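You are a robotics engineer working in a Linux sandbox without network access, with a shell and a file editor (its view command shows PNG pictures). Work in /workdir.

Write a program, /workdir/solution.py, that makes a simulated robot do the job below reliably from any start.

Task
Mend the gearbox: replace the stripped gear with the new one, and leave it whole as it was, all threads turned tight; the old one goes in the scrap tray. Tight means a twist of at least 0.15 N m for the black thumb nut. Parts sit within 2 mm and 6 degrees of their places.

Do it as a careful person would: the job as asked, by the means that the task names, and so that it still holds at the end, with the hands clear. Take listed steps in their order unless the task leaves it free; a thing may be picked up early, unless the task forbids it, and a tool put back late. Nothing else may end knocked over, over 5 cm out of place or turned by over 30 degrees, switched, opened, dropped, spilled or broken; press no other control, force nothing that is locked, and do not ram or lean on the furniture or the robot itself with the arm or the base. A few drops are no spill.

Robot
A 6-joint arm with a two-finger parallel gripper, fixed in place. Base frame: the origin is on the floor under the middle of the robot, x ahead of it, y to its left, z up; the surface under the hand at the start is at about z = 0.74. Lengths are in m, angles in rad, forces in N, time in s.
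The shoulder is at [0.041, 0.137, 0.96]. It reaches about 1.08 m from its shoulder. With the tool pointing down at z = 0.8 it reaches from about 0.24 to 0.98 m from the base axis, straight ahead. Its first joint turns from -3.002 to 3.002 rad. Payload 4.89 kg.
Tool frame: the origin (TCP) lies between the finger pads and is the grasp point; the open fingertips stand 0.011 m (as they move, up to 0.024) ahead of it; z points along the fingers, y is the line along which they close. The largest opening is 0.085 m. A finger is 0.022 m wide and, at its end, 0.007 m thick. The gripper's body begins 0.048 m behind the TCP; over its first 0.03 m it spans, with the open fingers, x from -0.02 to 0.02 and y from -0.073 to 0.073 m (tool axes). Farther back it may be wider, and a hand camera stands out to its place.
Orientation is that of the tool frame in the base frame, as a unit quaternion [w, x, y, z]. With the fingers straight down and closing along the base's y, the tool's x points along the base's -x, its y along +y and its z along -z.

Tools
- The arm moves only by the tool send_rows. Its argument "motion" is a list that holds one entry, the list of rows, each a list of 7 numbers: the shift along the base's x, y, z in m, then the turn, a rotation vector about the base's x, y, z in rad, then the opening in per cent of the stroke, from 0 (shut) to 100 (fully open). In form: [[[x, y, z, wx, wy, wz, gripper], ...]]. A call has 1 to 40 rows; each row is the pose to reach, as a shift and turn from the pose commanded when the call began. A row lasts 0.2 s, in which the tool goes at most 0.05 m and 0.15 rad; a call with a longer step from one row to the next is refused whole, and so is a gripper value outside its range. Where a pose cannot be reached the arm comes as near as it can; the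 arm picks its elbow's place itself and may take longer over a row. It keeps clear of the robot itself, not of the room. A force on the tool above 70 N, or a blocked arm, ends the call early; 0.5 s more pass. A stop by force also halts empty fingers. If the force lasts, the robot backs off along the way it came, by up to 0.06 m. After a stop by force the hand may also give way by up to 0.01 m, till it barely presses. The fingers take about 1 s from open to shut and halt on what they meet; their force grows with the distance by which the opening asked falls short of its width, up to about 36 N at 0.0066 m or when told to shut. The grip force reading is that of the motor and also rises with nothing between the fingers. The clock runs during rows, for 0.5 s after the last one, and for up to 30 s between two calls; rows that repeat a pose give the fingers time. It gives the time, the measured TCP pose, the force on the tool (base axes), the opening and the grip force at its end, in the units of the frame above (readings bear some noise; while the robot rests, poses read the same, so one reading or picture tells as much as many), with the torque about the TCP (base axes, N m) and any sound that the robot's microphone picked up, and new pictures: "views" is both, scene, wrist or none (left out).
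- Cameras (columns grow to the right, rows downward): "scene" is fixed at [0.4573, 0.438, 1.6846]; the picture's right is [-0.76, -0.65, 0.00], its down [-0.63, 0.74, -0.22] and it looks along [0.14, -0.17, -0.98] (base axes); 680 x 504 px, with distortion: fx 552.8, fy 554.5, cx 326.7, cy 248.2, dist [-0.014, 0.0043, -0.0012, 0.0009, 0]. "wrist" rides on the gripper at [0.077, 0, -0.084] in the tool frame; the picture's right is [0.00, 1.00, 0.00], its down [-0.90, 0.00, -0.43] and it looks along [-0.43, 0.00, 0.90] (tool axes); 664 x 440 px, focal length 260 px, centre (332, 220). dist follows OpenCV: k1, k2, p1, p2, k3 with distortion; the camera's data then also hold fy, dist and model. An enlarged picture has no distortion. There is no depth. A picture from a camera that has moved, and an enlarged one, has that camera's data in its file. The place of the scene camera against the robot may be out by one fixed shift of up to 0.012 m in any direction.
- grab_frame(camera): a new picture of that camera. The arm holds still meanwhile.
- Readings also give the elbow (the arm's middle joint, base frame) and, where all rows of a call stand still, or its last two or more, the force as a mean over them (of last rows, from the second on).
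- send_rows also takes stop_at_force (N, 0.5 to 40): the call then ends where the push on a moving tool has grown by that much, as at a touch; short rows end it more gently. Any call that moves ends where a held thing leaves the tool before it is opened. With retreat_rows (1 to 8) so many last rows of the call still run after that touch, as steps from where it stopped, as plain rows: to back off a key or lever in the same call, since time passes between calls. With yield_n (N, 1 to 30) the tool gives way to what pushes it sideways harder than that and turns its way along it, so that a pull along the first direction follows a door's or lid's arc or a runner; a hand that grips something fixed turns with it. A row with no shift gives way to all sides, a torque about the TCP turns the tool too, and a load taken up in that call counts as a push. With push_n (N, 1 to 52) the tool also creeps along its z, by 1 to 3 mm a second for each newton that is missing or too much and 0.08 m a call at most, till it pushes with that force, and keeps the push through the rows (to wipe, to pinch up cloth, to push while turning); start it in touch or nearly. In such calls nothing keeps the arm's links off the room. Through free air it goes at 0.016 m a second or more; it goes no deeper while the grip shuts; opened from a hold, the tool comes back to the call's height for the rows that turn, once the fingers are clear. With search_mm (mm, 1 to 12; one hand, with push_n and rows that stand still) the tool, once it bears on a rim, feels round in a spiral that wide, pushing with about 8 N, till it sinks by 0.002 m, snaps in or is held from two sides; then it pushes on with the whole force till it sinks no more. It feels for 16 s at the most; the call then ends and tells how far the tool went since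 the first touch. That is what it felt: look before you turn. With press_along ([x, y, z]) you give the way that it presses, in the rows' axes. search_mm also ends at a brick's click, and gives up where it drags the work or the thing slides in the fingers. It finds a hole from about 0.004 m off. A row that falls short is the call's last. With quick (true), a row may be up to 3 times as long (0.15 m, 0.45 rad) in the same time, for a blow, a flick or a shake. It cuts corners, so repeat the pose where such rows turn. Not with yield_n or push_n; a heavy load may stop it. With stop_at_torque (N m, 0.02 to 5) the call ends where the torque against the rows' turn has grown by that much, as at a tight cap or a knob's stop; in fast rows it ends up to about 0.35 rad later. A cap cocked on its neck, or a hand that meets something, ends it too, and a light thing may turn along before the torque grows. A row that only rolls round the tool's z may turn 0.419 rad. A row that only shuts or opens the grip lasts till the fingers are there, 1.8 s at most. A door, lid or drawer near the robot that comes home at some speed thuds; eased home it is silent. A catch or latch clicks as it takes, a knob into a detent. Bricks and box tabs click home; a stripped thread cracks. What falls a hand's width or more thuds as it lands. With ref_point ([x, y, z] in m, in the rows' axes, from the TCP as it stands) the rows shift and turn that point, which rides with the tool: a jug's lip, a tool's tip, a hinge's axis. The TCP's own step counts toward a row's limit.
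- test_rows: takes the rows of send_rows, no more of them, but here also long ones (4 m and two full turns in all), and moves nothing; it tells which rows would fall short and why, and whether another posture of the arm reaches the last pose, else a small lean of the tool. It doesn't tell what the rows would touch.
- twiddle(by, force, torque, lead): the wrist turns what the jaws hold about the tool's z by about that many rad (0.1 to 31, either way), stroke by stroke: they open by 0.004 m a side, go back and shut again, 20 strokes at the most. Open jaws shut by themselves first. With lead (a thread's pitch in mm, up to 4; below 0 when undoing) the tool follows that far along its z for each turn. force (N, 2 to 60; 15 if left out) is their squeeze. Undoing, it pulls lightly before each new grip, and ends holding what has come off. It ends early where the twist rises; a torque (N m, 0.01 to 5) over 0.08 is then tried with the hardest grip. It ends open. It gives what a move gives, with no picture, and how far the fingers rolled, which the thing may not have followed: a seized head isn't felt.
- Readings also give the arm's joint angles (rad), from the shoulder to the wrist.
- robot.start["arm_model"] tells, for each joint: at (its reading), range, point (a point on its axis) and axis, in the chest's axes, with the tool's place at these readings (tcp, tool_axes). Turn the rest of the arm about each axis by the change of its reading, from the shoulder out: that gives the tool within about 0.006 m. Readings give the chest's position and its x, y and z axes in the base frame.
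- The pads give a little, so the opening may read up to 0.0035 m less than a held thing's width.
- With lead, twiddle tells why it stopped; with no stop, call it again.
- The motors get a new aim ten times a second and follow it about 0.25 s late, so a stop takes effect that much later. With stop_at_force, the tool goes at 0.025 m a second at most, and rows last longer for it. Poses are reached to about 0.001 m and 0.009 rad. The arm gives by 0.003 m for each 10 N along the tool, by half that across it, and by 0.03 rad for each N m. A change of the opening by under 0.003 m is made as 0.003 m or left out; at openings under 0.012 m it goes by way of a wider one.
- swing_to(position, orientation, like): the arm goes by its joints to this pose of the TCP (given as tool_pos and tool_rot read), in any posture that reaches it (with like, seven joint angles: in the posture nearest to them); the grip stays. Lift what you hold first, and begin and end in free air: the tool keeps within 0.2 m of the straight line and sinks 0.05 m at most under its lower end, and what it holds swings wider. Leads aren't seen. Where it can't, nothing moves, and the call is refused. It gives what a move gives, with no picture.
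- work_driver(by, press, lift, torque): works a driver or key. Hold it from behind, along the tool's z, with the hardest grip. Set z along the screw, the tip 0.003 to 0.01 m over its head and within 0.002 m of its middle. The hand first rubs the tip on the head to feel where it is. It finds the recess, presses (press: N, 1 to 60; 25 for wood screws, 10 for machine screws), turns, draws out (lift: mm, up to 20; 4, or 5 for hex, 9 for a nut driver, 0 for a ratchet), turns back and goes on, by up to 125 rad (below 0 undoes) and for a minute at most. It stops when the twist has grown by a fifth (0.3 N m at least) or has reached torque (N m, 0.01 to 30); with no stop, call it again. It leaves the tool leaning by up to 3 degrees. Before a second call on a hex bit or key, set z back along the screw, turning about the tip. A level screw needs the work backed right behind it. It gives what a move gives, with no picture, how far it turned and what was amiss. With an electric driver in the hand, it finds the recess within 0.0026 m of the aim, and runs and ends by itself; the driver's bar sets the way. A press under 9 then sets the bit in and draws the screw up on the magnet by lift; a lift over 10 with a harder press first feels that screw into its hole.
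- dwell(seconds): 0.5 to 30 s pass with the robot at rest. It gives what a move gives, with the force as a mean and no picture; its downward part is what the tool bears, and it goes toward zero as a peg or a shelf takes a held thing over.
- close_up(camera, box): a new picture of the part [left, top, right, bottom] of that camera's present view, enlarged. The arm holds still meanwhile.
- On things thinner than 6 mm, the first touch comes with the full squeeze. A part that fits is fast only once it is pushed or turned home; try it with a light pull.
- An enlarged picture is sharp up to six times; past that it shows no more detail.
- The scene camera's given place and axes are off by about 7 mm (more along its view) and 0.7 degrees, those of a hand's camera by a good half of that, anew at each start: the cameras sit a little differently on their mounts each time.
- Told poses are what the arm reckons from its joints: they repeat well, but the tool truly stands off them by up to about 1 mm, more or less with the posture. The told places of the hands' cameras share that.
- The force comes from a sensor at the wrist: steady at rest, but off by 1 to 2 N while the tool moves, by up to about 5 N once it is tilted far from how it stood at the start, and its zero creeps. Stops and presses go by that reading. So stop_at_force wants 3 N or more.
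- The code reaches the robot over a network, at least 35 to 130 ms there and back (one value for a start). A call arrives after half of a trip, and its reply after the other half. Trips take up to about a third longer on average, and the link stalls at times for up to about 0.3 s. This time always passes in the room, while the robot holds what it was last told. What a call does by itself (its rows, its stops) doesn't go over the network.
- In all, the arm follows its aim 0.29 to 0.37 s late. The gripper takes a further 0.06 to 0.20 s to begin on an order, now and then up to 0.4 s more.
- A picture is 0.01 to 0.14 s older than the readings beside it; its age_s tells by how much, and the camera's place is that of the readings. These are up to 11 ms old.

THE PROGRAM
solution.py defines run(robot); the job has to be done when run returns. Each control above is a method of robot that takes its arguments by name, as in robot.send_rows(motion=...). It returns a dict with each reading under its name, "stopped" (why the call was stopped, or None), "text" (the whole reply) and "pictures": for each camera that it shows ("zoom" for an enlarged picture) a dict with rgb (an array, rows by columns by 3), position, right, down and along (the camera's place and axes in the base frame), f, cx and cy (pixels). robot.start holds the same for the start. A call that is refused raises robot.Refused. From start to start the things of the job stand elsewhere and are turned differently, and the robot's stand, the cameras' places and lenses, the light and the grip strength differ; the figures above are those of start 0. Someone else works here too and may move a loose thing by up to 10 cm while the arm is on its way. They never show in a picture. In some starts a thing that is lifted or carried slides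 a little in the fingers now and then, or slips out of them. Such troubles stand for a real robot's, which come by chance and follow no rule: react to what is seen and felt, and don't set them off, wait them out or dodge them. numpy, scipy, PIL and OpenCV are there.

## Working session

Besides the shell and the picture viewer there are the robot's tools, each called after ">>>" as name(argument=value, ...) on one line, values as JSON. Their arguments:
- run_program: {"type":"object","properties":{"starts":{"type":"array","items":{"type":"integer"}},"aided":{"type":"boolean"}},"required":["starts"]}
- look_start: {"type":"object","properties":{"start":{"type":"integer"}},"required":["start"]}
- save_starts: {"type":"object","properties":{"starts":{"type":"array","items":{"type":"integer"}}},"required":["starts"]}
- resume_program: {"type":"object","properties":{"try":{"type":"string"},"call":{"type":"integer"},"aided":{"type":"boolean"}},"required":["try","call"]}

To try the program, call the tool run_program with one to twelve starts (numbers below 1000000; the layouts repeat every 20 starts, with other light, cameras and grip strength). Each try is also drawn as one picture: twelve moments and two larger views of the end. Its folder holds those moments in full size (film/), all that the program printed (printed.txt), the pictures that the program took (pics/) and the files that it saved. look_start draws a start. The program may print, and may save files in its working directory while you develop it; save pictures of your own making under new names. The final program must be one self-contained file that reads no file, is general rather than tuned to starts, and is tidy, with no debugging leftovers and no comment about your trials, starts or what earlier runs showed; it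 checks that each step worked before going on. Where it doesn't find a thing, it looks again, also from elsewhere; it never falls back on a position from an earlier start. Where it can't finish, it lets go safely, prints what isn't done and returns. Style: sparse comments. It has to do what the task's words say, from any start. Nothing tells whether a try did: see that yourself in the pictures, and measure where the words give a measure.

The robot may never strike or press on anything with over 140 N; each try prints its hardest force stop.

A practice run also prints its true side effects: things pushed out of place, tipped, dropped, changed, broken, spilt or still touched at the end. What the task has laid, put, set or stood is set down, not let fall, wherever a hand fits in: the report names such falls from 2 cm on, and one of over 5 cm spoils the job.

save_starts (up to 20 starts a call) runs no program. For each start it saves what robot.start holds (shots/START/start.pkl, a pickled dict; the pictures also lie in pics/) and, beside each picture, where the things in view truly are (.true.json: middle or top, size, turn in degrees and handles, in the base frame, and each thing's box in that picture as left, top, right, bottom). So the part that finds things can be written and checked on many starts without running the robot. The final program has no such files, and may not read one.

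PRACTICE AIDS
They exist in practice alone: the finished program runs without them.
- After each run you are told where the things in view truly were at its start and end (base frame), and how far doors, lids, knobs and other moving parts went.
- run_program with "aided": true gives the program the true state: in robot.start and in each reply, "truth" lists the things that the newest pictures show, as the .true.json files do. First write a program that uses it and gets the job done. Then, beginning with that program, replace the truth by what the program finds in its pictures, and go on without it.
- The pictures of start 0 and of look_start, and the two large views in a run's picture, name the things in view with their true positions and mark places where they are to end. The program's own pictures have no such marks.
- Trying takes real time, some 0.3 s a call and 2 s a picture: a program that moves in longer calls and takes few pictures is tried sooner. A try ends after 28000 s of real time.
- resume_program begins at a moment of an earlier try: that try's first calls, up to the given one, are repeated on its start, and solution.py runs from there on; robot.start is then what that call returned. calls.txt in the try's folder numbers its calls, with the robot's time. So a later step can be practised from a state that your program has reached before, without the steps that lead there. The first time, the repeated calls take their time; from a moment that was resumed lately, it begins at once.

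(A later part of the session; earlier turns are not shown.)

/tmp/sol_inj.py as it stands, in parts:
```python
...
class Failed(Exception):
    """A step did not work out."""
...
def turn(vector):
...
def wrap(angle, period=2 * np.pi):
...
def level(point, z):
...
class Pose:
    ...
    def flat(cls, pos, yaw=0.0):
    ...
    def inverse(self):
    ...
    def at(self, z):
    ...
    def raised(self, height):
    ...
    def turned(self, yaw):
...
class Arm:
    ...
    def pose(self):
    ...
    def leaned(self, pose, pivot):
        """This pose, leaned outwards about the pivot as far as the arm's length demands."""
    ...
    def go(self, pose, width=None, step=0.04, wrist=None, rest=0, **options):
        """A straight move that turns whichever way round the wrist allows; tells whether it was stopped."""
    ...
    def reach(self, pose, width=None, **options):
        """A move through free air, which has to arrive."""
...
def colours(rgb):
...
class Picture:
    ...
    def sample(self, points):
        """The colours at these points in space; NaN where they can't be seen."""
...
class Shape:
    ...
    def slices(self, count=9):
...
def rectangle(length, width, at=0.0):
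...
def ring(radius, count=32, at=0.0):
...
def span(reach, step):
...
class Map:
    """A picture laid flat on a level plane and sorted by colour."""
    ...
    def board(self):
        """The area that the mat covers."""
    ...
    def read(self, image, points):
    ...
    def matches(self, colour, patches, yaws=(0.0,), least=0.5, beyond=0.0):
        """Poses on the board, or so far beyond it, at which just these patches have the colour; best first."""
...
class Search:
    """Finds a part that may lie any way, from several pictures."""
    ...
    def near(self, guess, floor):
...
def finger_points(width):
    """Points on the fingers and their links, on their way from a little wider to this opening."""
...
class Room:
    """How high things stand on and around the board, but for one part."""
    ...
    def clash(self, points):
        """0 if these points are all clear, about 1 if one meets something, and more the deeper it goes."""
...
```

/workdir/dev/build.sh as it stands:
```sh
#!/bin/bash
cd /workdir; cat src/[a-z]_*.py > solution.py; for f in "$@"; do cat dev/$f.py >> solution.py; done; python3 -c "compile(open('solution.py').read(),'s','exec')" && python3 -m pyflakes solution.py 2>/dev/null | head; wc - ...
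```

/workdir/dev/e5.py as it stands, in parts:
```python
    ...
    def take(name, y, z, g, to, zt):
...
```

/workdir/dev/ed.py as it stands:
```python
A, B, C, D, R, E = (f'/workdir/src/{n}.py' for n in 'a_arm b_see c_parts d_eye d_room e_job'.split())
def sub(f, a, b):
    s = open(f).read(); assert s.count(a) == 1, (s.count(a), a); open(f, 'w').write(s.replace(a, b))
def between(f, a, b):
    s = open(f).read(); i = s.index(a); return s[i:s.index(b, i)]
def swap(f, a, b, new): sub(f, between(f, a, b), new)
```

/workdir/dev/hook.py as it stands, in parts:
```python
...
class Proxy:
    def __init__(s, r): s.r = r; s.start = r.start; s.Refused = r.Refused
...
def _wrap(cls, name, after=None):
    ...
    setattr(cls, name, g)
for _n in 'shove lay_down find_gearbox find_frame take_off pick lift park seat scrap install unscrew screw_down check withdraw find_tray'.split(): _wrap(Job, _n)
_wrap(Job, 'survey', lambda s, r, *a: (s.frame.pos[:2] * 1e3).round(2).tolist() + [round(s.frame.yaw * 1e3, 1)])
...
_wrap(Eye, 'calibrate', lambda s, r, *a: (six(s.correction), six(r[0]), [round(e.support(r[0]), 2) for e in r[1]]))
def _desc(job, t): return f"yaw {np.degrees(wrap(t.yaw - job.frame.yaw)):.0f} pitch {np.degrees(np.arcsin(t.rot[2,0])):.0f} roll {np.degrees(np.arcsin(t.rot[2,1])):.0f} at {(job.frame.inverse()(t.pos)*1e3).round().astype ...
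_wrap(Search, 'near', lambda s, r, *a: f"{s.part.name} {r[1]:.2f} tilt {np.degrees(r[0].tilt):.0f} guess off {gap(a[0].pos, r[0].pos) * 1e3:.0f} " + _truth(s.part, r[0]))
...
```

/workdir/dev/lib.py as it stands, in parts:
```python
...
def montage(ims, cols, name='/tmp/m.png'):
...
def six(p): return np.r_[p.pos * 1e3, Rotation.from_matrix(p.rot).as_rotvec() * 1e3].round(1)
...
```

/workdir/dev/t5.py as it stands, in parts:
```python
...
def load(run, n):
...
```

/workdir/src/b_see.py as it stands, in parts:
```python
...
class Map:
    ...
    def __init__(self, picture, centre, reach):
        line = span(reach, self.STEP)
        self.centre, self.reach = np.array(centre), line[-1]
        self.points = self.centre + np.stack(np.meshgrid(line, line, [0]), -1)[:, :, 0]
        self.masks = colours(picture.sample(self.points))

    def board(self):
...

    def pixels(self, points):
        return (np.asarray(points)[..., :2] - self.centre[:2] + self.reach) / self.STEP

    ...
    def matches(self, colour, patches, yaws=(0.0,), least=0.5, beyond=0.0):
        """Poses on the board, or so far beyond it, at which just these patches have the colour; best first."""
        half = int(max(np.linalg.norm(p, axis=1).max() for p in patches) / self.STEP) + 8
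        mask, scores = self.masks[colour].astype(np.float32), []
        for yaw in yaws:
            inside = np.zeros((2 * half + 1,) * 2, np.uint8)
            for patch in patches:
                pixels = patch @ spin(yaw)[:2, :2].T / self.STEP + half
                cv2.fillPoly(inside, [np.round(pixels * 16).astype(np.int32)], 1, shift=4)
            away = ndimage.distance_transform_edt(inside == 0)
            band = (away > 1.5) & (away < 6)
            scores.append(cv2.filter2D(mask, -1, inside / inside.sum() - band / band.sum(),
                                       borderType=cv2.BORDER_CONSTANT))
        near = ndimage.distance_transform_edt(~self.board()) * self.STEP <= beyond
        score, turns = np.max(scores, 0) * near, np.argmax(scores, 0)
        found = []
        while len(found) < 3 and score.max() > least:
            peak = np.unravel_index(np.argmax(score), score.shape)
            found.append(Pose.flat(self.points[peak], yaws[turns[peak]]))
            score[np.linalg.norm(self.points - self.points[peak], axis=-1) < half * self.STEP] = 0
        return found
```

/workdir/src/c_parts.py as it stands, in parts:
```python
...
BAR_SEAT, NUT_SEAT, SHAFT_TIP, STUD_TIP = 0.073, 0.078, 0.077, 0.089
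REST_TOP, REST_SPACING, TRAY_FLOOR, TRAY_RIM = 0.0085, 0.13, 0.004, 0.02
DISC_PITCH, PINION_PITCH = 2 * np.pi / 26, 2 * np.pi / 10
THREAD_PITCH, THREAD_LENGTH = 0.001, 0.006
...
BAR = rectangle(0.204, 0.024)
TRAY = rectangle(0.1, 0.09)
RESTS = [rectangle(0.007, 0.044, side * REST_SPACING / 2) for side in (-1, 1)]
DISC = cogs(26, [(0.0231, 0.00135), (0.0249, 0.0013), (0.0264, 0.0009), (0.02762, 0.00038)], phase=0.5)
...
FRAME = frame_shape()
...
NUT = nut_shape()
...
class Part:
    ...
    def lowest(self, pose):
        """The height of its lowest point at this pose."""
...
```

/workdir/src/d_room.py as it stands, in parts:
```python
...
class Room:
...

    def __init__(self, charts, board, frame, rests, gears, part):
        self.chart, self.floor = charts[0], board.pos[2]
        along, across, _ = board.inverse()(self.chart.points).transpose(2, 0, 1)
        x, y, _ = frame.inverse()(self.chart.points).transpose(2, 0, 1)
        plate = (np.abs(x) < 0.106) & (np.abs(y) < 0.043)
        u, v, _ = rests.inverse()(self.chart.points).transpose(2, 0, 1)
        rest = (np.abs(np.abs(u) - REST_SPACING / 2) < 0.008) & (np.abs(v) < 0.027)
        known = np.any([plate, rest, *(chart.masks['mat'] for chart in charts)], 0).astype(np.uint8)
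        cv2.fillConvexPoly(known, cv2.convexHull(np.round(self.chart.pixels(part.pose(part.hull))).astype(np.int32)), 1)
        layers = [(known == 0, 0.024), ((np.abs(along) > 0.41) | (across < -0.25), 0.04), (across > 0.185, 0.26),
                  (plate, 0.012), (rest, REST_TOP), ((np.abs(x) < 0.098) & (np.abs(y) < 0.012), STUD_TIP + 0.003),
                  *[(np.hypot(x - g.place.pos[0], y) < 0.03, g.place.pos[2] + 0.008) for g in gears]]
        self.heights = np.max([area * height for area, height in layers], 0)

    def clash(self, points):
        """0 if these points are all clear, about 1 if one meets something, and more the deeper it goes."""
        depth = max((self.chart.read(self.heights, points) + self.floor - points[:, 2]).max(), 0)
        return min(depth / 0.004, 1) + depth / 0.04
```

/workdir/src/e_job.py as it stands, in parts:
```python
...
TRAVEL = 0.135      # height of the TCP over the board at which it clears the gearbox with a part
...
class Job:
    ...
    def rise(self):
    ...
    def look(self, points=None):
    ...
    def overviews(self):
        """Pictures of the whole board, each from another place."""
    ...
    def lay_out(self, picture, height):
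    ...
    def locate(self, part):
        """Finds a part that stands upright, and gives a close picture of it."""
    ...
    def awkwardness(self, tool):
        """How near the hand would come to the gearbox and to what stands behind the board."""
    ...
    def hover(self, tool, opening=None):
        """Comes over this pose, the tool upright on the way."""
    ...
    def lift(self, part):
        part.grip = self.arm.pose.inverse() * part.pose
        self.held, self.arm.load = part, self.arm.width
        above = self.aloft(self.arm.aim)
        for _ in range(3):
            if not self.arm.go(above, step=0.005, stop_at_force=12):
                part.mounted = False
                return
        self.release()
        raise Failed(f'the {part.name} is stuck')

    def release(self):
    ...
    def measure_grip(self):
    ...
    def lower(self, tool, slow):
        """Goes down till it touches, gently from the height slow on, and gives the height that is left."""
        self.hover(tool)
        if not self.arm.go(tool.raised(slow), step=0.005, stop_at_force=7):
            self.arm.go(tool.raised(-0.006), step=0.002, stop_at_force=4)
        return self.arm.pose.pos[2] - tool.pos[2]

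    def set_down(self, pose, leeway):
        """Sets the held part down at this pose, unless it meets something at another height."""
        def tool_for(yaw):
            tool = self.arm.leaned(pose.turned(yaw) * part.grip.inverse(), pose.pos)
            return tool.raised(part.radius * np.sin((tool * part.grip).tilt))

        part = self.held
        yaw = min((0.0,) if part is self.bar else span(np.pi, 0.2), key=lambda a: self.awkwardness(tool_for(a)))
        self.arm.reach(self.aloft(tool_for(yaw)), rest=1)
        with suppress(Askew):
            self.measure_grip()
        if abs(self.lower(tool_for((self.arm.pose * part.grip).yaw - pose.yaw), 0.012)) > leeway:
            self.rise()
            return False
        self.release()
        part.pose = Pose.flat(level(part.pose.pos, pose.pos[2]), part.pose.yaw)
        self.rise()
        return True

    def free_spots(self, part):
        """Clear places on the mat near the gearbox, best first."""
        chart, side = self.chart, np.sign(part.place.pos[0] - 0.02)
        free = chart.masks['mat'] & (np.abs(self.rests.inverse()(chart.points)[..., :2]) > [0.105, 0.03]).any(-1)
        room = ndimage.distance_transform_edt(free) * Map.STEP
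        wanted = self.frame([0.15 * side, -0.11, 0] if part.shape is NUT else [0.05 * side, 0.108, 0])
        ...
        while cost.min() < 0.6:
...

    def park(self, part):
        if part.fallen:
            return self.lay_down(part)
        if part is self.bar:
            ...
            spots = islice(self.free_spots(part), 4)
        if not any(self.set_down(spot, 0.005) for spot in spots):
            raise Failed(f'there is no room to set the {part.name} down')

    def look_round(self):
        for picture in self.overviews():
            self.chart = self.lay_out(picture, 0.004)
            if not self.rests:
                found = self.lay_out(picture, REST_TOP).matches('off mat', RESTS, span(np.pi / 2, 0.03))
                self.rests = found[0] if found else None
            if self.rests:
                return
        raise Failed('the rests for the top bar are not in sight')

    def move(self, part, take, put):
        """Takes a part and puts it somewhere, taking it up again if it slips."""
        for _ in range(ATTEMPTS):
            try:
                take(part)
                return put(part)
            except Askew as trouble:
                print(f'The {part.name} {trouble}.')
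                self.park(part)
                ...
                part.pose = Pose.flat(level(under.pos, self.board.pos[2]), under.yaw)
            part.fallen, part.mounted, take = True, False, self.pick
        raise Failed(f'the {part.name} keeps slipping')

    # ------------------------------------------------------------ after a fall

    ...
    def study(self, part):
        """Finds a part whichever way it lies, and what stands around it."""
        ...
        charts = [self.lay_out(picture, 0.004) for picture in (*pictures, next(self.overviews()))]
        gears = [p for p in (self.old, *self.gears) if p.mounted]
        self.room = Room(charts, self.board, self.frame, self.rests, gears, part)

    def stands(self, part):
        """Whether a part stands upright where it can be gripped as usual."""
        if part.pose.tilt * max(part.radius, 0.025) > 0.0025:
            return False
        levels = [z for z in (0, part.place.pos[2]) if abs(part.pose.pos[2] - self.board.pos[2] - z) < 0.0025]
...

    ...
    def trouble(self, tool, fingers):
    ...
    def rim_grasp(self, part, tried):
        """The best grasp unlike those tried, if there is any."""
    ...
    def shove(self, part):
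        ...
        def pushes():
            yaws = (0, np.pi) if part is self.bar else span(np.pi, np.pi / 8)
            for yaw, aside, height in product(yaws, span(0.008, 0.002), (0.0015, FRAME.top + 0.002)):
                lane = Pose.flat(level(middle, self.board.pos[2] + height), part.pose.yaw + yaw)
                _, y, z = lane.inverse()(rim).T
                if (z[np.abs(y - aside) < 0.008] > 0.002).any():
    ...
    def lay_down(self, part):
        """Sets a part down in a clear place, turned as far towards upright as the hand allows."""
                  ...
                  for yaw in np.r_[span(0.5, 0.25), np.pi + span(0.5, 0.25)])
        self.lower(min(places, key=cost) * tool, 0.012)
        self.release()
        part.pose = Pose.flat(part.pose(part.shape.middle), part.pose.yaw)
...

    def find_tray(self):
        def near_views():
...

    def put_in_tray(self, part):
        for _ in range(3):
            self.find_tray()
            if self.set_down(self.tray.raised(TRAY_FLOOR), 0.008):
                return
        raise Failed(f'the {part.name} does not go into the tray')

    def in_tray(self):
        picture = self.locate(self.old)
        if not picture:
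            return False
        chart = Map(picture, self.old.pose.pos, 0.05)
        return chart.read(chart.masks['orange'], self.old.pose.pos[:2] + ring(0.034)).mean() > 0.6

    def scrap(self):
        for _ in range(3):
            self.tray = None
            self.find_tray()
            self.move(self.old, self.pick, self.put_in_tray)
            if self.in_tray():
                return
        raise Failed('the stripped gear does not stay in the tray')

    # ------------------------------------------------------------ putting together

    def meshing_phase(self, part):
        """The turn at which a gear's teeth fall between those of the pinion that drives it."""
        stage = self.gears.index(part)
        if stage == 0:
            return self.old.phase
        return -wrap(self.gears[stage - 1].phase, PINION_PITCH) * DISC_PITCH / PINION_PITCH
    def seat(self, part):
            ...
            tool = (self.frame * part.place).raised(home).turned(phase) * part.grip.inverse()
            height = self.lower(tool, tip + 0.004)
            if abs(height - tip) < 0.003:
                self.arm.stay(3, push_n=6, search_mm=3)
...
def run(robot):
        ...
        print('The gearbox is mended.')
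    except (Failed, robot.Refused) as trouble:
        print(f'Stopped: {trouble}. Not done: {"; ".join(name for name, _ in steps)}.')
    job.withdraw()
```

```bash
cd /workdir && cat > /tmp/p.py <<'EOF'
exec(open('/workdir/dev/ed.py').read())
sub(B, "        self.masks = colours(picture.sample(self.points))\n", "        self.rgb = picture.sample(self.points)\n        self.masks = colours(self.rgb)\n")
sub(B, "    def pixels(self, points):\n", '''    def within(self, pose, size):
        """The area of a rectangle of this size."""
        return (np.abs(pose.inverse()(self.points)[..., :2]) < np.divide(size, 2)).all(-1)

    def bare(self, area):
        """The part of this area that has its usual colour."""
        seen = area & np.isfinite(self.rgb).all(-1)
        shade = np.log(np.nan_to_num(self.rgb) + 15)
        return seen & (np.abs(shade - np.median(shade[seen], 0)).max(-1) < 0.3) if seen.any() else seen

    def pixels(self, points):
''')
swap(R, "    def __init__(self, charts, board, frame, rests, gears, part):", "    def clash(self, points):", '''    def __init__(self, charts, job, part):
        chart = self.chart = charts[0]
        board, frame, self.floor = job.board, job.frame, job.board.pos[2]
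        on_board = chart.within(board, BOARD_SIZE + 0.03)
        table = np.any([c.bare(chart.within(board, (0.82, 0.82)) & ~on_board) for c in charts], 0)
        mat = np.any([on_board & ~chart.within(board, BOARD_SIZE - 0.03), *(c.masks['mat'] for c in charts)], 0)
        hull = cv2.convexHull(np.round(chart.pixels(part.pose(part.hull))).astype(np.int32))
        under = cv2.fillConvexPoly(np.zeros(mat.shape, np.uint8), hull, 1) > 0
        gears = [frame * g.place for g in (job.old, *job.gears) if g.mounted]
        layers = [(on_board, 0.024), (table, -BOARD_THICKNESS), (mat & on_board, 0),
                  (under, min(part.lowest(part.pose) - self.floor, 0)),
                  (chart.within(job.tray, TRAY_SIZE + 0.006), TRAY_RIM + 0.001),
                  (chart.within(job.tray, TRAY_SIZE - 0.012), TRAY_FLOOR),
                  *[(chart.within(job.rests * Pose.flat([x, 0, 0]), (0.016, 0.054)), REST_TOP) for x in REST_PLACES],
                  (chart.within(frame, (0.212, 0.086)), 0.012),
                  *[(np.linalg.norm(chart.points - g.pos, axis=-1) < 0.03, g.pos[2] - self.floor + 0.008) for g in gears],
                  (chart.within(frame, (0.196, 0.024)), STUD_TIP + 0.003),
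                  (board.inverse()(chart.points)[..., 1] > 0.185, 0.26)]
        self.heights = np.full(mat.shape, 0.04)
        for area, height in layers:
            self.heights[area] = height

''')
sub(R, "np.linalg.norm(chart.points - g.pos, axis=-1) < 0.03", "chart.distances(g.pos) < 0.03")
sub(B, "    def within(self, pose, size):", '''    def distances(self, point):
        return np.linalg.norm(self.points[..., :2] - point[:2], axis=-1)

    def within(self, pose, size):''')
sub(B, "score[np.linalg.norm(self.points - self.points[peak], axis=-1) < half * self.STEP] = 0", "score[self.distances(self.points[peak]) < half * self.STEP] = 0")
sub(C, "REST_TOP, REST_SPACING, TRAY_FLOOR, TRAY_RIM = 0.0085, 0.13, 0.004, 0.02\n", "REST_PLACES, REST_TOP = (-0.065, 0.065), 0.0085\nTRAY_SIZE, TRAY_FLOOR, TRAY_RIM = np.array([0.1, 0.09]), 0.004, 0.02\nBOARD_SIZE, BOARD_THICKNESS = np.array([0.72, 0.34]), 0.009\n")
sub(C, "RESTS = [rectangle(0.007, 0.044, side * REST_SPACING / 2) for side in (-1, 1)]", "RESTS = [rectangle(0.007, 0.044, at) for at in REST_PLACES]")
sub(C, "TRAY = rectangle(0.1, 0.09)\n", "TRAY = rectangle(*TRAY_SIZE)\n")
sub(E, '''        gears = [p for p in (self.old, *self.gears) if p.mounted]
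        self.room = Room(charts, self.board, self.frame, self.rests, gears, part)
''', "        self.room = Room(charts, self, part)\n")
sub(E, "        if part.pose.tilt * max(part.radius, 0.025) > 0.0025:\n", "        if part.pose.tilt > 1 or np.ptp(part.pose(part.shape.slices(1)[0])[:, 2]) > 0.0045:\n")
# lowering and setting down
sub(E, "        self.hover(tool)\n        if not self.arm.go(tool.raised(slow)", "        if not self.arm.go(tool.raised(slow)")
sub(E, "            height = self.lower(tool, tip + 0.004)\n", "            self.hover(tool)\n            height = self.lower(tool, tip + 0.004)\n")
sub(E, "        self.lower(min(places, key=cost) * tool, 0.012)\n", "        tool = min(places, key=cost) * tool\n        self.hover(tool)\n        self.lower(tool, 0.012)\n")
swap(E, "    def set_down(self, pose, leeway):", "        self.release()\n        part.pose = Pose.flat(level(part.pose.pos, pose.pos[2])", '''    def set_down(self, pose, height=TRAVEL):
        """Carries the held part at this height and sets it down at this pose, unless something is in the way."""
        def tool_for(yaw):
            tool = self.arm.leaned(pose.turned(yaw) * part.grip.inverse(), pose.pos)
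            return tool.raised(part.radius * np.sin((tool * part.grip).tilt))

        part, height = self.held, self.board.pos[2] + height
        yaw = min((0.0,) if part is self.bar else span(np.pi, 0.2), key=lambda a: self.awkwardness(tool_for(a)))
        self.arm.reach(tool_for(yaw).at(height), rest=1)
        with suppress(Askew):
            self.measure_grip()
        tool = tool_for((self.arm.pose * part.grip).yaw - pose.yaw)
        self.arm.reach(tool.at(height))
        if self.lower(tool, 0.012) > 0.006:
            self.rise()
            return False
''')
sub(E, "self.set_down(spot, 0.005)", "self.set_down(spot)")
swap(E, "        free = chart.masks['mat'] &", "    def park(self, part):", '''        room = ndimage.distance_transform_edt(chart.masks['mat'] & ~chart.within(self.rests, (0.21, 0.06))) * Map.STEP
        wanted = self.frame([0.15 * side, -0.11, 0] if part.shape is NUT else [0.05 * side, 0.108, 0])
        stretch = np.maximum(chart.distances(self.arm.shoulder) - 0.82, 0)
        cost = chart.distances(wanted) + 3 * stretch + 9 * (room < part.radius + 0.022)
        while cost.min() < 0.6:
            spot = chart.points[np.unravel_index(np.argmin(cost), cost.shape)]
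            yield Pose.flat(level(spot, self.board.pos[2]), self.frame.yaw)
            cost[chart.distances(spot) < 0.06] = 9

''')
swap(E, "    def look_round(self):", "    def move(self, part, take, put):", '''    def look_round(self):
        """Charts the board, and finds the rests for the top bar and the scrap tray on it."""
        yaws = span(np.pi / 2, 0.03)
        self.tray = None
        for picture in self.overviews():
            self.chart = self.lay_out(picture, 0.004)
            if not self.rests:
                self.rests = next(iter(self.lay_out(picture, REST_TOP).matches('off mat', RESTS, yaws)), None)
            if not self.tray:
                trays = self.lay_out(picture, 0.8 * TRAY_RIM).matches('orange', [TRAY], yaws[::2], 0.6)
                self.tray = trays[0].at(self.board.pos[2] + TRAY_FLOOR) if trays else None
            if self.rests and self.tray:
                return
        raise Failed('the scrap tray is not in sight' if self.rests else 'the rests for the top bar are not in sight')

''')
sub(E, "            part.fallen, part.mounted, take = True, False, self.pick\n", "            part.fallen, part.mounted, take = True, False, self.pick\n            if part is self.old and self.in_tray():\n                return\n")
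sub(E, "                take(part)\n                return put(part)\n", "                take(part)\n                put(part)\n                return\n")
swap(E, "    def find_tray(self):", "    # ------------------------------------------------------------ putting together", '''    def put_in_tray(self, part):
        """Goes round the front of the gearbox, where the part can be carried low."""
        here, there = self.frame.inverse()([self.arm.aim.pos, self.tray.pos])[:, 0]
        low = TRAY_RIM + 0.02 + part.lift
        for x, z in ((here, TRAVEL), (here, low), (there, low)):
            self.arm.reach(Pose(self.frame([x, -0.085, z]), self.arm.aim.rot))
        if not self.set_down(self.tray, low):
            self.park(part)

    def in_tray(self):
        """Whether the stripped gear lies in the tray, whichever way up."""
        old = self.old
        picture = None if old.fallen else self.locate(old)
        if not picture:
            old.fallen = True
            self.study(old)
        middle = old.pose(old.shape.middle)
        chart = Map(picture, middle, 0.05) if picture else self.room.chart
        return (middle[2] < self.board.pos[2] + TRAY_RIM
                and chart.read(chart.masks['orange'], middle[:2] + ring(0.033)).mean() > 0.6)

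    def scrap(self):
        for _ in range(3):
            self.look_round()
            self.move(self.old, self.pick, self.put_in_tray)
            if self.in_tray():
                return
        raise Failed('the stripped gear does not stay in the tray')

''')
# shove
sub(E, "            for yaw, aside, height in product(yaws, span(0.008, 0.002), (0.0015, FRAME.top + 0.002)):\n                lane = Pose.flat(level(middle, self.board.pos[2] + height), part.pose.yaw + yaw)\n",
       "            heights = part.lowest(part.pose) + 0.002, self.board.pos[2] + FRAME.top + 0.002\n            for yaw, aside, height in product(yaws, span(0.008, 0.002), heights):\n                lane = Pose.flat(level(middle, height), part.pose.yaw + yaw)\n")
sub(E, "    except (Failed, robot.Refused) as trouble:\n        print(f'Stopped", "    except Exception as trouble:\n        print(f'Stopped")
EOF
python3 /tmp/p.py && sed -i "s/ find_tray'.split/ in_tray'.split/" dev/hook.py && cat >> dev/hook.py <<'EOF'
_steps0 = Job.steps
def _traced(f):
    def g():
        try: f()
        except Exception: traceback.print_exc(file=_log); raise
    return g
Job.steps = lambda self: [(n, _traced(f)) for n, f in _steps0(self)]
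_wrap(Job, 'look_round', lambda s, r, *a: ((s.tray.pos * 1e3).round().tolist(), round(np.degrees(s.tray.yaw))))
EOF
dev/build.sh; cat dev/dd.py; ls shots | head -30
```

```text
1582 solution.py
exec(open('/workdir/dev/lib.py').read())
import os
def build():
    os.makedirs('/workdir/drops', exist_ok=True)
    k = len(glob.glob('/workdir/drops/*.pkl'))
    for f in sorted(glob.glob('/workdir/runs/*/drops.pkl')):
        for d in pickle.load(open(f, 'rb')):
            d['run'] = f.split('/')[-2]
            pickle.dump(d, open(f'/workdir/drops/{k:03d}.pkl', 'wb')); k += 1
        os.remove(f)
def case(k):
    d = pickle.load(open(f'/workdir/drops/{k:03d}.pkl', 'rb'))
    pics = []
    for p in d['pics']:
        q = Picture.__new__(Picture); q.rgb = p['rgb'].astype(np.float32); q.camera = q.told = Pose(p['pos'], p['rot']); q.f = p['f']; q.centre = p['centre']
        pics.append(q)
    d['pics'] = pics; d['frame'] = Pose(*d['frame']); d['board'] = Pose(*d['board'])
    n = d['name']
    d['part'] = nut(n, 0) if 'nut' in n else top_bar() if 'bar' in n else gear(n, {'new': 'white', 'stripped': 'tan'}.get(n.split()[0], n.split()[0]), 2 if 'red' in n else 0)
    return d
NCASES = len(glob.glob('/workdir/drops/*.pkl'))
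0
1
10
11
12
13
14
15
16
17
18
19
2
3
4
5
6
7
8
9
```

```bash
cd /workdir && cat >> dev/lib.py <<'EOF'
import re, ast
def state(run):
    rec = pickle.load(open(f'/workdir/runs/{run}/rec.pkl','rb'))
    fs = sorted(glob.glob(f'/workdir/runs/{run}/pics/*_zoom.png'), key=lambda f: int(f.split('/')[-1].split('_')[0]))
    cal = [l for l in open(f'/workdir/runs/{run}/log.txt') if 'CALIBRATE' in l][-1]
    c, f, _ = ast.literal_eval(cal.split('CALIBRATE')[1].strip())
    P = lambda v: Pose(np.array(v[:3]) / 1e3, turn(np.array(v[3:]) / 1e3))
    class Rb:
        start = pickle.load(open('/workdir/shots/0/start.pkl', 'rb'))
        def close_up(s, **k):
            d = dict(rec[s.n - 1][2]['pictures']['zoom']); d['rgb'] = cv2.imread(fs[sum(r[0] == 'close_up' for r in rec[:s.n]) - 1])[..., ::-1]
            return {'pictures': {'zoom': d}}
    r = Rb(); job = Job(r); job.frame = P(f); job.board = job.frame * Pose.flat([0, 0.015, 0]); job.eye.correction = P(c)
    job.rests = job.frame * Pose.flat([0, -0.092, 0])
    def pic(n):
        assert rec[n - 1][0] == 'close_up'
        r.n = n; job.arm.reply = [o for a, k, o in rec[:n] if a == 'send_rows'][-1]; job.arm.aim = job.arm.pose
        return job.eye.look()
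    return job, pic, rec
EOF
cat > /tmp/v.py <<'EOF'
exec(open('/workdir/dev/lib.py').read())
ims = []
def desc(job, t): return f"yaw {np.degrees(wrap(t.yaw - job.frame.yaw)):.0f} pitch {np.degrees(np.arcsin(t.rot[2,0])):.0f} roll {np.degrees(np.arcsin(t.rot[2,1])):.0f} at {(job.frame.inverse()(t.pos)*1e3).round().astype(int).tolist()}"
for run, ns, ov, at in (('024_start45', (157, 159, 161, 163), 165, (-202, -26)), ('024_start67', (244, 246, 248, 250), 270, (-252, -262))):
    job, pic, rec = state(run)
    part = job.nuts[1]; part.fallen = True; part.mounted = False
    pics = [pic(n) for n in ns]; over = pic(ov)
    job.tray = job.lay_out(over, 0.016).matches('orange', [TRAY], span(np.pi / 2, 0.06), 0.6)[0].at(job.board.pos[2] + TRAY_FLOOR)
    print(six(job.tray))
    part.pose, like = Search(pics, part).near(job.frame * Pose.flat([at[0] / 1e3, at[1] / 1e3, 0]), job.board.pos[2])
    job.room = Room([job.lay_out(p, 0.004) for p in (*pics, over)], job, part)
    t0 = time.time(); tool = job.rim_grasp(part, [])
    print(like, desc(job, tool), job.trouble(tool, finger_points(part.girth)), time.time() - t0)
    part.grip = tool.inverse() * part.pose; job.held = part
    job.hover = lambda t, *a: print('to', desc(job, t)); job.lower = lambda *a: 0; job.release = lambda: 0
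    t0 = time.time(); job.lay_down(part); print(time.time() - t0)
    ims += [cv2.resize(cv2.applyColorMap(np.clip((job.room.heights + 0.01) * 3000, 0, 255).astype(np.uint8), cv2.COLORMAP_JET)[::-1], None, fx=1.6, fy=1.6, interpolation=0),
            cv2.resize(np.nan_to_num(job.lay_out(over, 0.004).rgb)[::-1, :, ::-1].astype(np.uint8), None, fx=1.6, fy=1.6)]
montage(ims, 2)
EOF
python3 /tmp/v.py
```

```text
[ 600.2  528.4  753.     0.     0.  -120. ]
0.9725115 yaw -7 pitch 1 roll 0 at [-205, -24, 31] 0.0 0.2792677879333496
to yaw -180 pitch 0 roll 0 at [180, 95, 25]
0.9049346446990967
[  642.1   598.7   752.8     0.      0.  -1560. ]
0.5001963 yaw 175 pitch 1 roll -0 at [-248, -264, 16] 0.0 0.2443220615386963
to yaw -180 pitch 5 roll 0 at [242, 55, 25]
0.808964729309082
```

View /tmp/m.png

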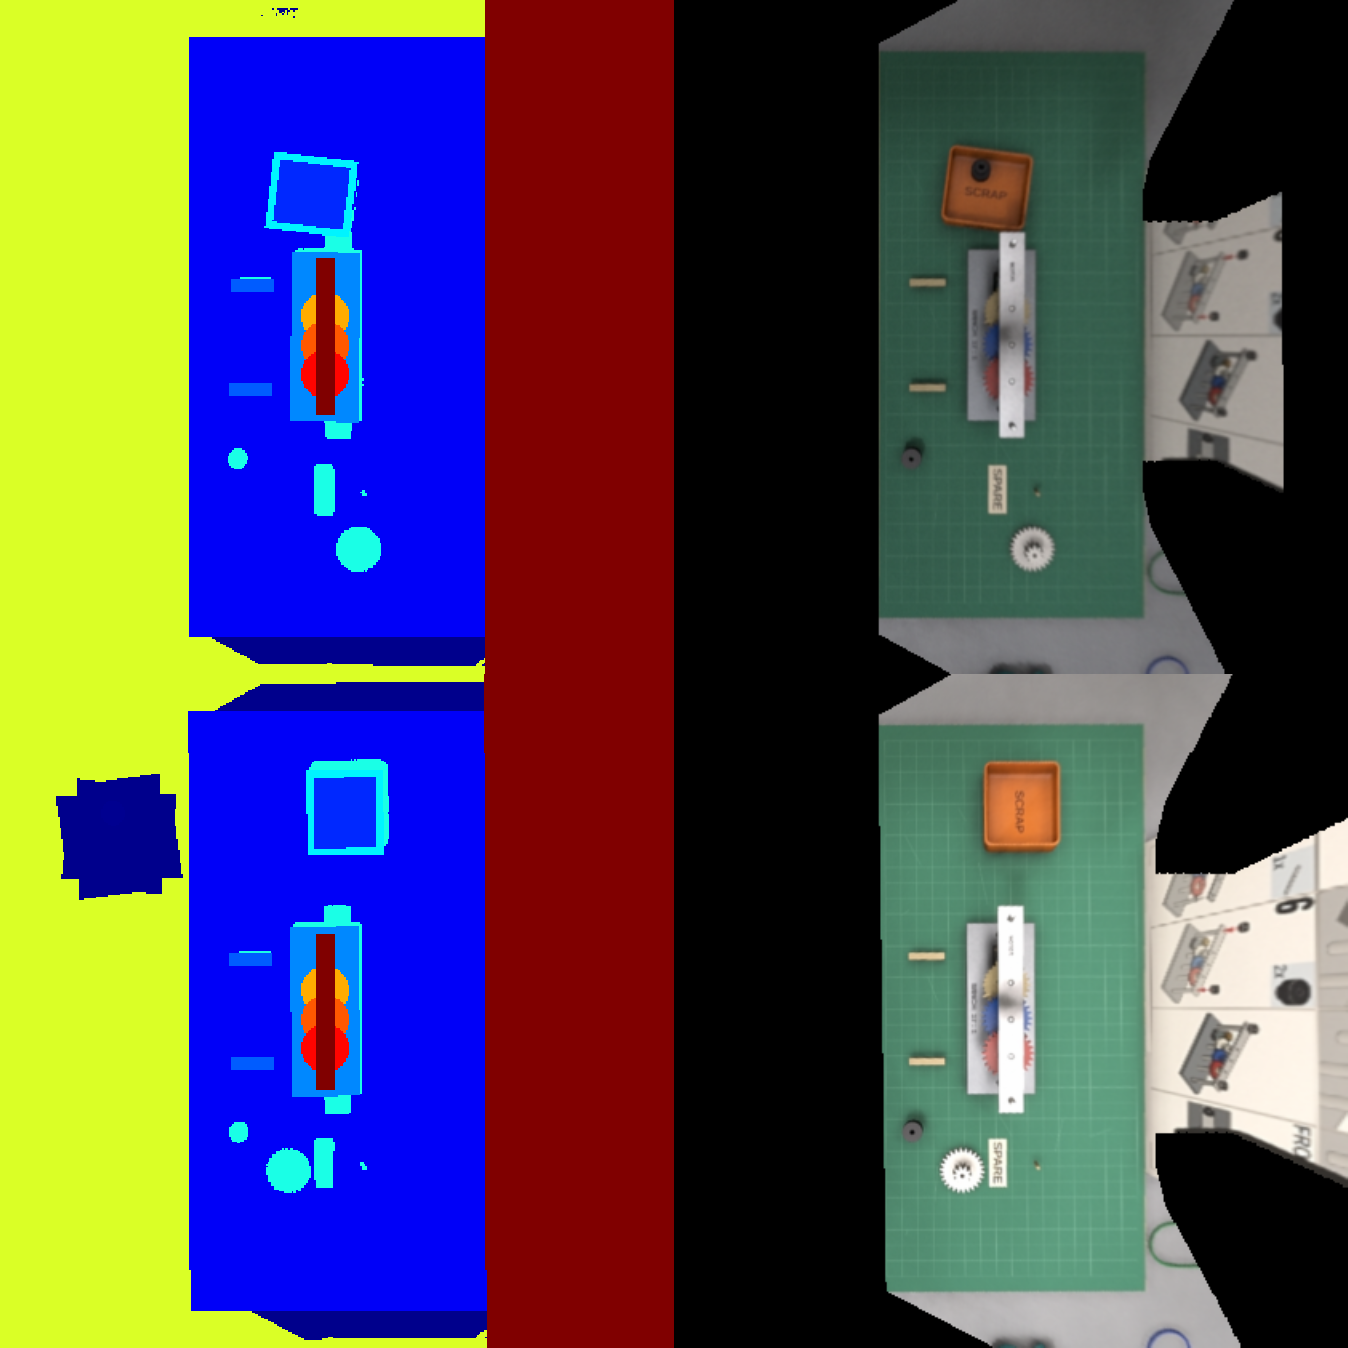

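```bash
cd /workdir && ls && wc -l src/*.py solution.py && cat dev/build.sh && cat src/a_arm.py
```

```text
dev
drops
pics
runs
shots
solution.py
src
start0
   234 src/a_arm.py
   288 src/b_see.py
   134 src/c_parts.py
   156 src/d_eye.py
    49 src/d_room.py
   721 src/e_job.py
  1582 solution.py
  3164 total
#!/bin/bash
cd /workdir; cat src/[a-z]_*.py > solution.py; for f in "$@"; do cat dev/$f.py >> solution.py; done; python3 -c "compile(open('solution.py').read(),'s','exec')" && python3 -m pyflakes solution.py 2>/dev/null | head; wc -l solution.py
"""Replaces the stripped gear of the gearbox and puts the gearbox together again."""
from contextlib import suppress
from copy import copy
from dataclasses import dataclass, field, replace
from functools import partial
from itertools import chain, islice, product

import cv2
import numpy as np
from scipy import ndimage
from scipy.optimize import least_squares
from scipy.spatial.transform import Rotation

UP = np.array([0.0, 0.0, 1.0])
TOOL_DOWN = np.diag([-1.0, 1.0, -1.0])
STROKE = 0.085
WRIST_RANGE = 2.8
ARM_SPAN, WRIST_OFFSET, HAND_LENGTH, SHOULDER_OFFSET = 0.807, 0.11, 0.242, 0.134
BOARD_LEVEL = 0.749


class Failed(Exception):
    """A step did not work out."""


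class Slipped(Failed):
    """The held part has left the fingers."""


class Askew(Failed):
    """The held part has shifted too far to be measured."""


def turn(vector):
    return Rotation.from_rotvec(vector).as_matrix()


def spin(angle):
    return turn(UP * angle)


def wrap(angle, period=2 * np.pi):
    return (angle + period / 2) % period - period / 2


def heading(vector):
    return np.arctan2(vector[1], vector[0])


def level(point, z):
    return np.array([point[0], point[1], z])


def gap(a, b):
    return float(np.hypot(a[0] - b[0], a[1] - b[1]))


def tip_reach(width):
    """How far the fingertips stand ahead of the TCP at this opening."""
    return float(np.interp(width, [0, 0.024, 0.04, 0.055, 0.07, 0.085],
                           [0.024, 0.0238, 0.0223, 0.02, 0.0161, 0.0108]))


@dataclass
class Pose:
    pos: np.ndarray
    rot: np.ndarray

    @classmethod
    def flat(cls, pos, yaw=0.0):
        return cls(np.array(pos, float), spin(yaw))

    @classmethod
    def down(cls, pos, yaw):
        """The tool pointing down, its x axis (the camera's side) heading along yaw."""
        return cls(np.array(pos, float), spin(yaw + np.pi) @ TOOL_DOWN)

    @property
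    def yaw(self):
        return heading(self.rot[:, 0])

    @property
    def tilt(self):
        return float(np.arccos(np.clip(self.rot[2, 2], -1, 1)))

    def __call__(self, points):
        return np.asarray(points, float) @ self.rot.T + self.pos

    def __mul__(self, other):
        return Pose(self(other.pos), self.rot @ other.rot)

    def inverse(self):
        return Pose(-self.pos @ self.rot, self.rot.T)

    def at(self, z):
        return Pose(level(self.pos, z), self.rot)

    def raised(self, height):
        return Pose(self.pos + UP * height, self.rot)

    def turned(self, yaw):
        return Pose(self.pos, self.rot @ spin(yaw))

    def pitched(self, angle):
        """Turned about its own y; for the tool, a positive angle lifts the camera."""
        return Pose(self.pos, self.rot @ turn([0, angle, 0]))

    def nudged(self, step):
        """Shifted by step[:3] and turned about its origin by step[3:], in the parent's axes."""
        return Pose(self.pos + step[:3], turn(step[3:]) @ self.rot)


class Arm:
    """Moves the tool to absolute poses and keeps track of the pose last commanded."""

    def __init__(self, robot):
        self.robot = robot
        self.reply = robot.start
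        self.shoulder = np.add(robot.start['chest position'], robot.start['arm_model']['point'][0])
        self.aim = self.pose
        self.adrift = False
        self.opening = min(self.width, STROKE)
        self.load = 0.0

    @property
    def pose(self):
        w, x, y, z = self.reply['tool_rot']
        return Pose(np.array(self.reply['tool_pos']), Rotation.from_quat([x, y, z, w]).as_matrix())

    @property
    def width(self):
        return self.reply['grip_width']

    @property
    def wrist(self):
        return self.reply['joint angles'][-1]

    @property
    def twist(self):
        return self.reply['wrist_torque'][2]

    def wrist_for(self, pose):
        """The wrist angle that the arm would take at this pose."""
        swing = wrap(heading(pose.pos) - heading(self.aim.pos))
        return wrap(self.wrist + swing - (pose.yaw - self.aim.yaw))

    def wound(self, point, wrist):
        """The tool pointing down at this point with the wrist at this angle."""
        return Pose.down(point, self.wrist_for(Pose.down(point, 0)) - wrist)

    def eased(self, pose):
        """This pose, turned as far as the wrist's range demands."""
        return self.wound(pose.pos, np.clip(self.wrist_for(pose), -WRIST_RANGE, WRIST_RANGE))

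    def overstretched(self, pose):
        wrist = pose([0, 0, -HAND_LENGTH])
        return np.hypot(gap(wrist, self.shoulder) - WRIST_OFFSET, wrist[2] - self.shoulder[2]) > ARM_SPAN

    def strained(self, pose):
        """Whether this pose is too far, or winds the wrist too far, down to the table or in to the forearm."""
        wrist = pose([0, 0, -HAND_LENGTH]) - self.shoulder
        plane = spin(heading(wrist) - np.arcsin(min(SHOULDER_OFFSET / np.hypot(*wrist[:2]), 1)))
        outwards, left, up = pose.rot[:, 2] @ plane
        return (self.overstretched(pose) or abs(self.wrist_for(pose)) > WRIST_RANGE
                or outwards > -0.5 * up or left + 0.5 * outwards < -0.88)

    def leaned(self, pose, pivot):
        """This pose, leaned outwards about the pivot as far as the arm's length demands."""
        axis = spin(heading(pose.pos - self.shoulder)) @ [0, -1, 0]
        for angle in np.arange(0, 0.6, 0.02):
            lean = turn(axis * angle)
            leaned = Pose(pivot + lean @ (pose.pos - pivot), lean @ pose.rot)
            if not self.overstretched(leaned):
                break
        return leaned

    def send(self, rows, **options):
        """Runs rows of (shift, turn, opening) and tells whether they were stopped early."""
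        motion = [[float(v) for v in (*shift, *rotation, min(100, 100 * width / STROKE))]
                  for shift, rotation, width in rows]
        self.reply = self.robot.send_rows(motion=[motion], **options)
        shift, rotation, self.opening = rows[-1]
        stopped = bool(self.reply['stopped'])
        share = (self.pose.pos - self.aim.pos) @ shift / max(shift @ shift, 1e-9) if stopped else 1
        self.aim = self.aim.nudged(share * np.r_[shift, rotation])
        if 'push_n' in options or stopped and 'stop_at_force' not in options or 'out of reach' in self.reply['text']:
            self.aim, self.adrift = self.pose, True
        if self.width < self.load - 0.003:
            self.fingers(0)
            if self.width < 0.004:
                raise Slipped('slipped out of the fingers')
            self.load = self.width
        return stopped

    def go(self, pose, width=None, step=0.04, wrist=None, rest=0, **options):
        """A straight move that turns whichever way round the wrist allows; tells whether it was stopped."""
        width = self.opening if width is None else width
        shift = pose.pos - self.aim.pos
        swing = wrap(heading(pose.pos) - heading(self.aim.pos))
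        roll = self.wrist + swing - (self.wrist_for(pose) if wrist is None else wrist)
        rotation = Rotation.from_matrix(pose.rot @ self.aim.rot.T).as_rotvec()
        if abs(roll - rotation[2]) > np.pi:
            rotation *= 1 - 2 * np.pi / np.linalg.norm(rotation)
        angle = np.linalg.norm(rotation)
        swift = not self.load and not options
        count = int(max(1, np.ceil(np.linalg.norm(shift) / step), np.ceil(angle / (0.4 if swift else 0.145))))
        if count + rest > 40:
            middle = self.aim.nudged(np.r_[shift, rotation] / 2)
            return self.go(middle, width, step, **options) or self.go(pose, width, step, wrist, rest, **options)
        if angle > 0.146 * count:
            options = {'quick': True}
        shares = [min(1, (k + 1) / count) for k in range(count + rest)]
        stopped = self.send([(shift * s, rotation * s, width) for s in shares], **options)
        if not stopped and np.linalg.norm(self.reply['contact_force']) < 5:
            slack = Rotation.from_matrix(self.pose.rot @ self.aim.rot.T).as_rotvec()
            self.aim = self.aim.nudged((1 if self.adrift else 0.3) * np.r_[self.pose.pos - self.aim.pos, slack])
            self.adrift = False
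        return stopped

    def reach(self, pose, width=None, **options):
        """A move through free air, which has to arrive."""
        pose = self.leaned(pose, level(pose.pos, BOARD_LEVEL))
        for _ in range(3):
            self.go(pose, width, **options)
            if np.linalg.norm(self.pose.pos - pose.pos) < 0.004:
                return
        raise Failed('the arm is held up')

    def stay(self, rows=1, **options):
        return self.send([(np.zeros(3), np.zeros(3), self.opening)] * rows, **options)

    def fingers(self, width):
        self.opening, self.load = width, 0.0
        self.stay()
```

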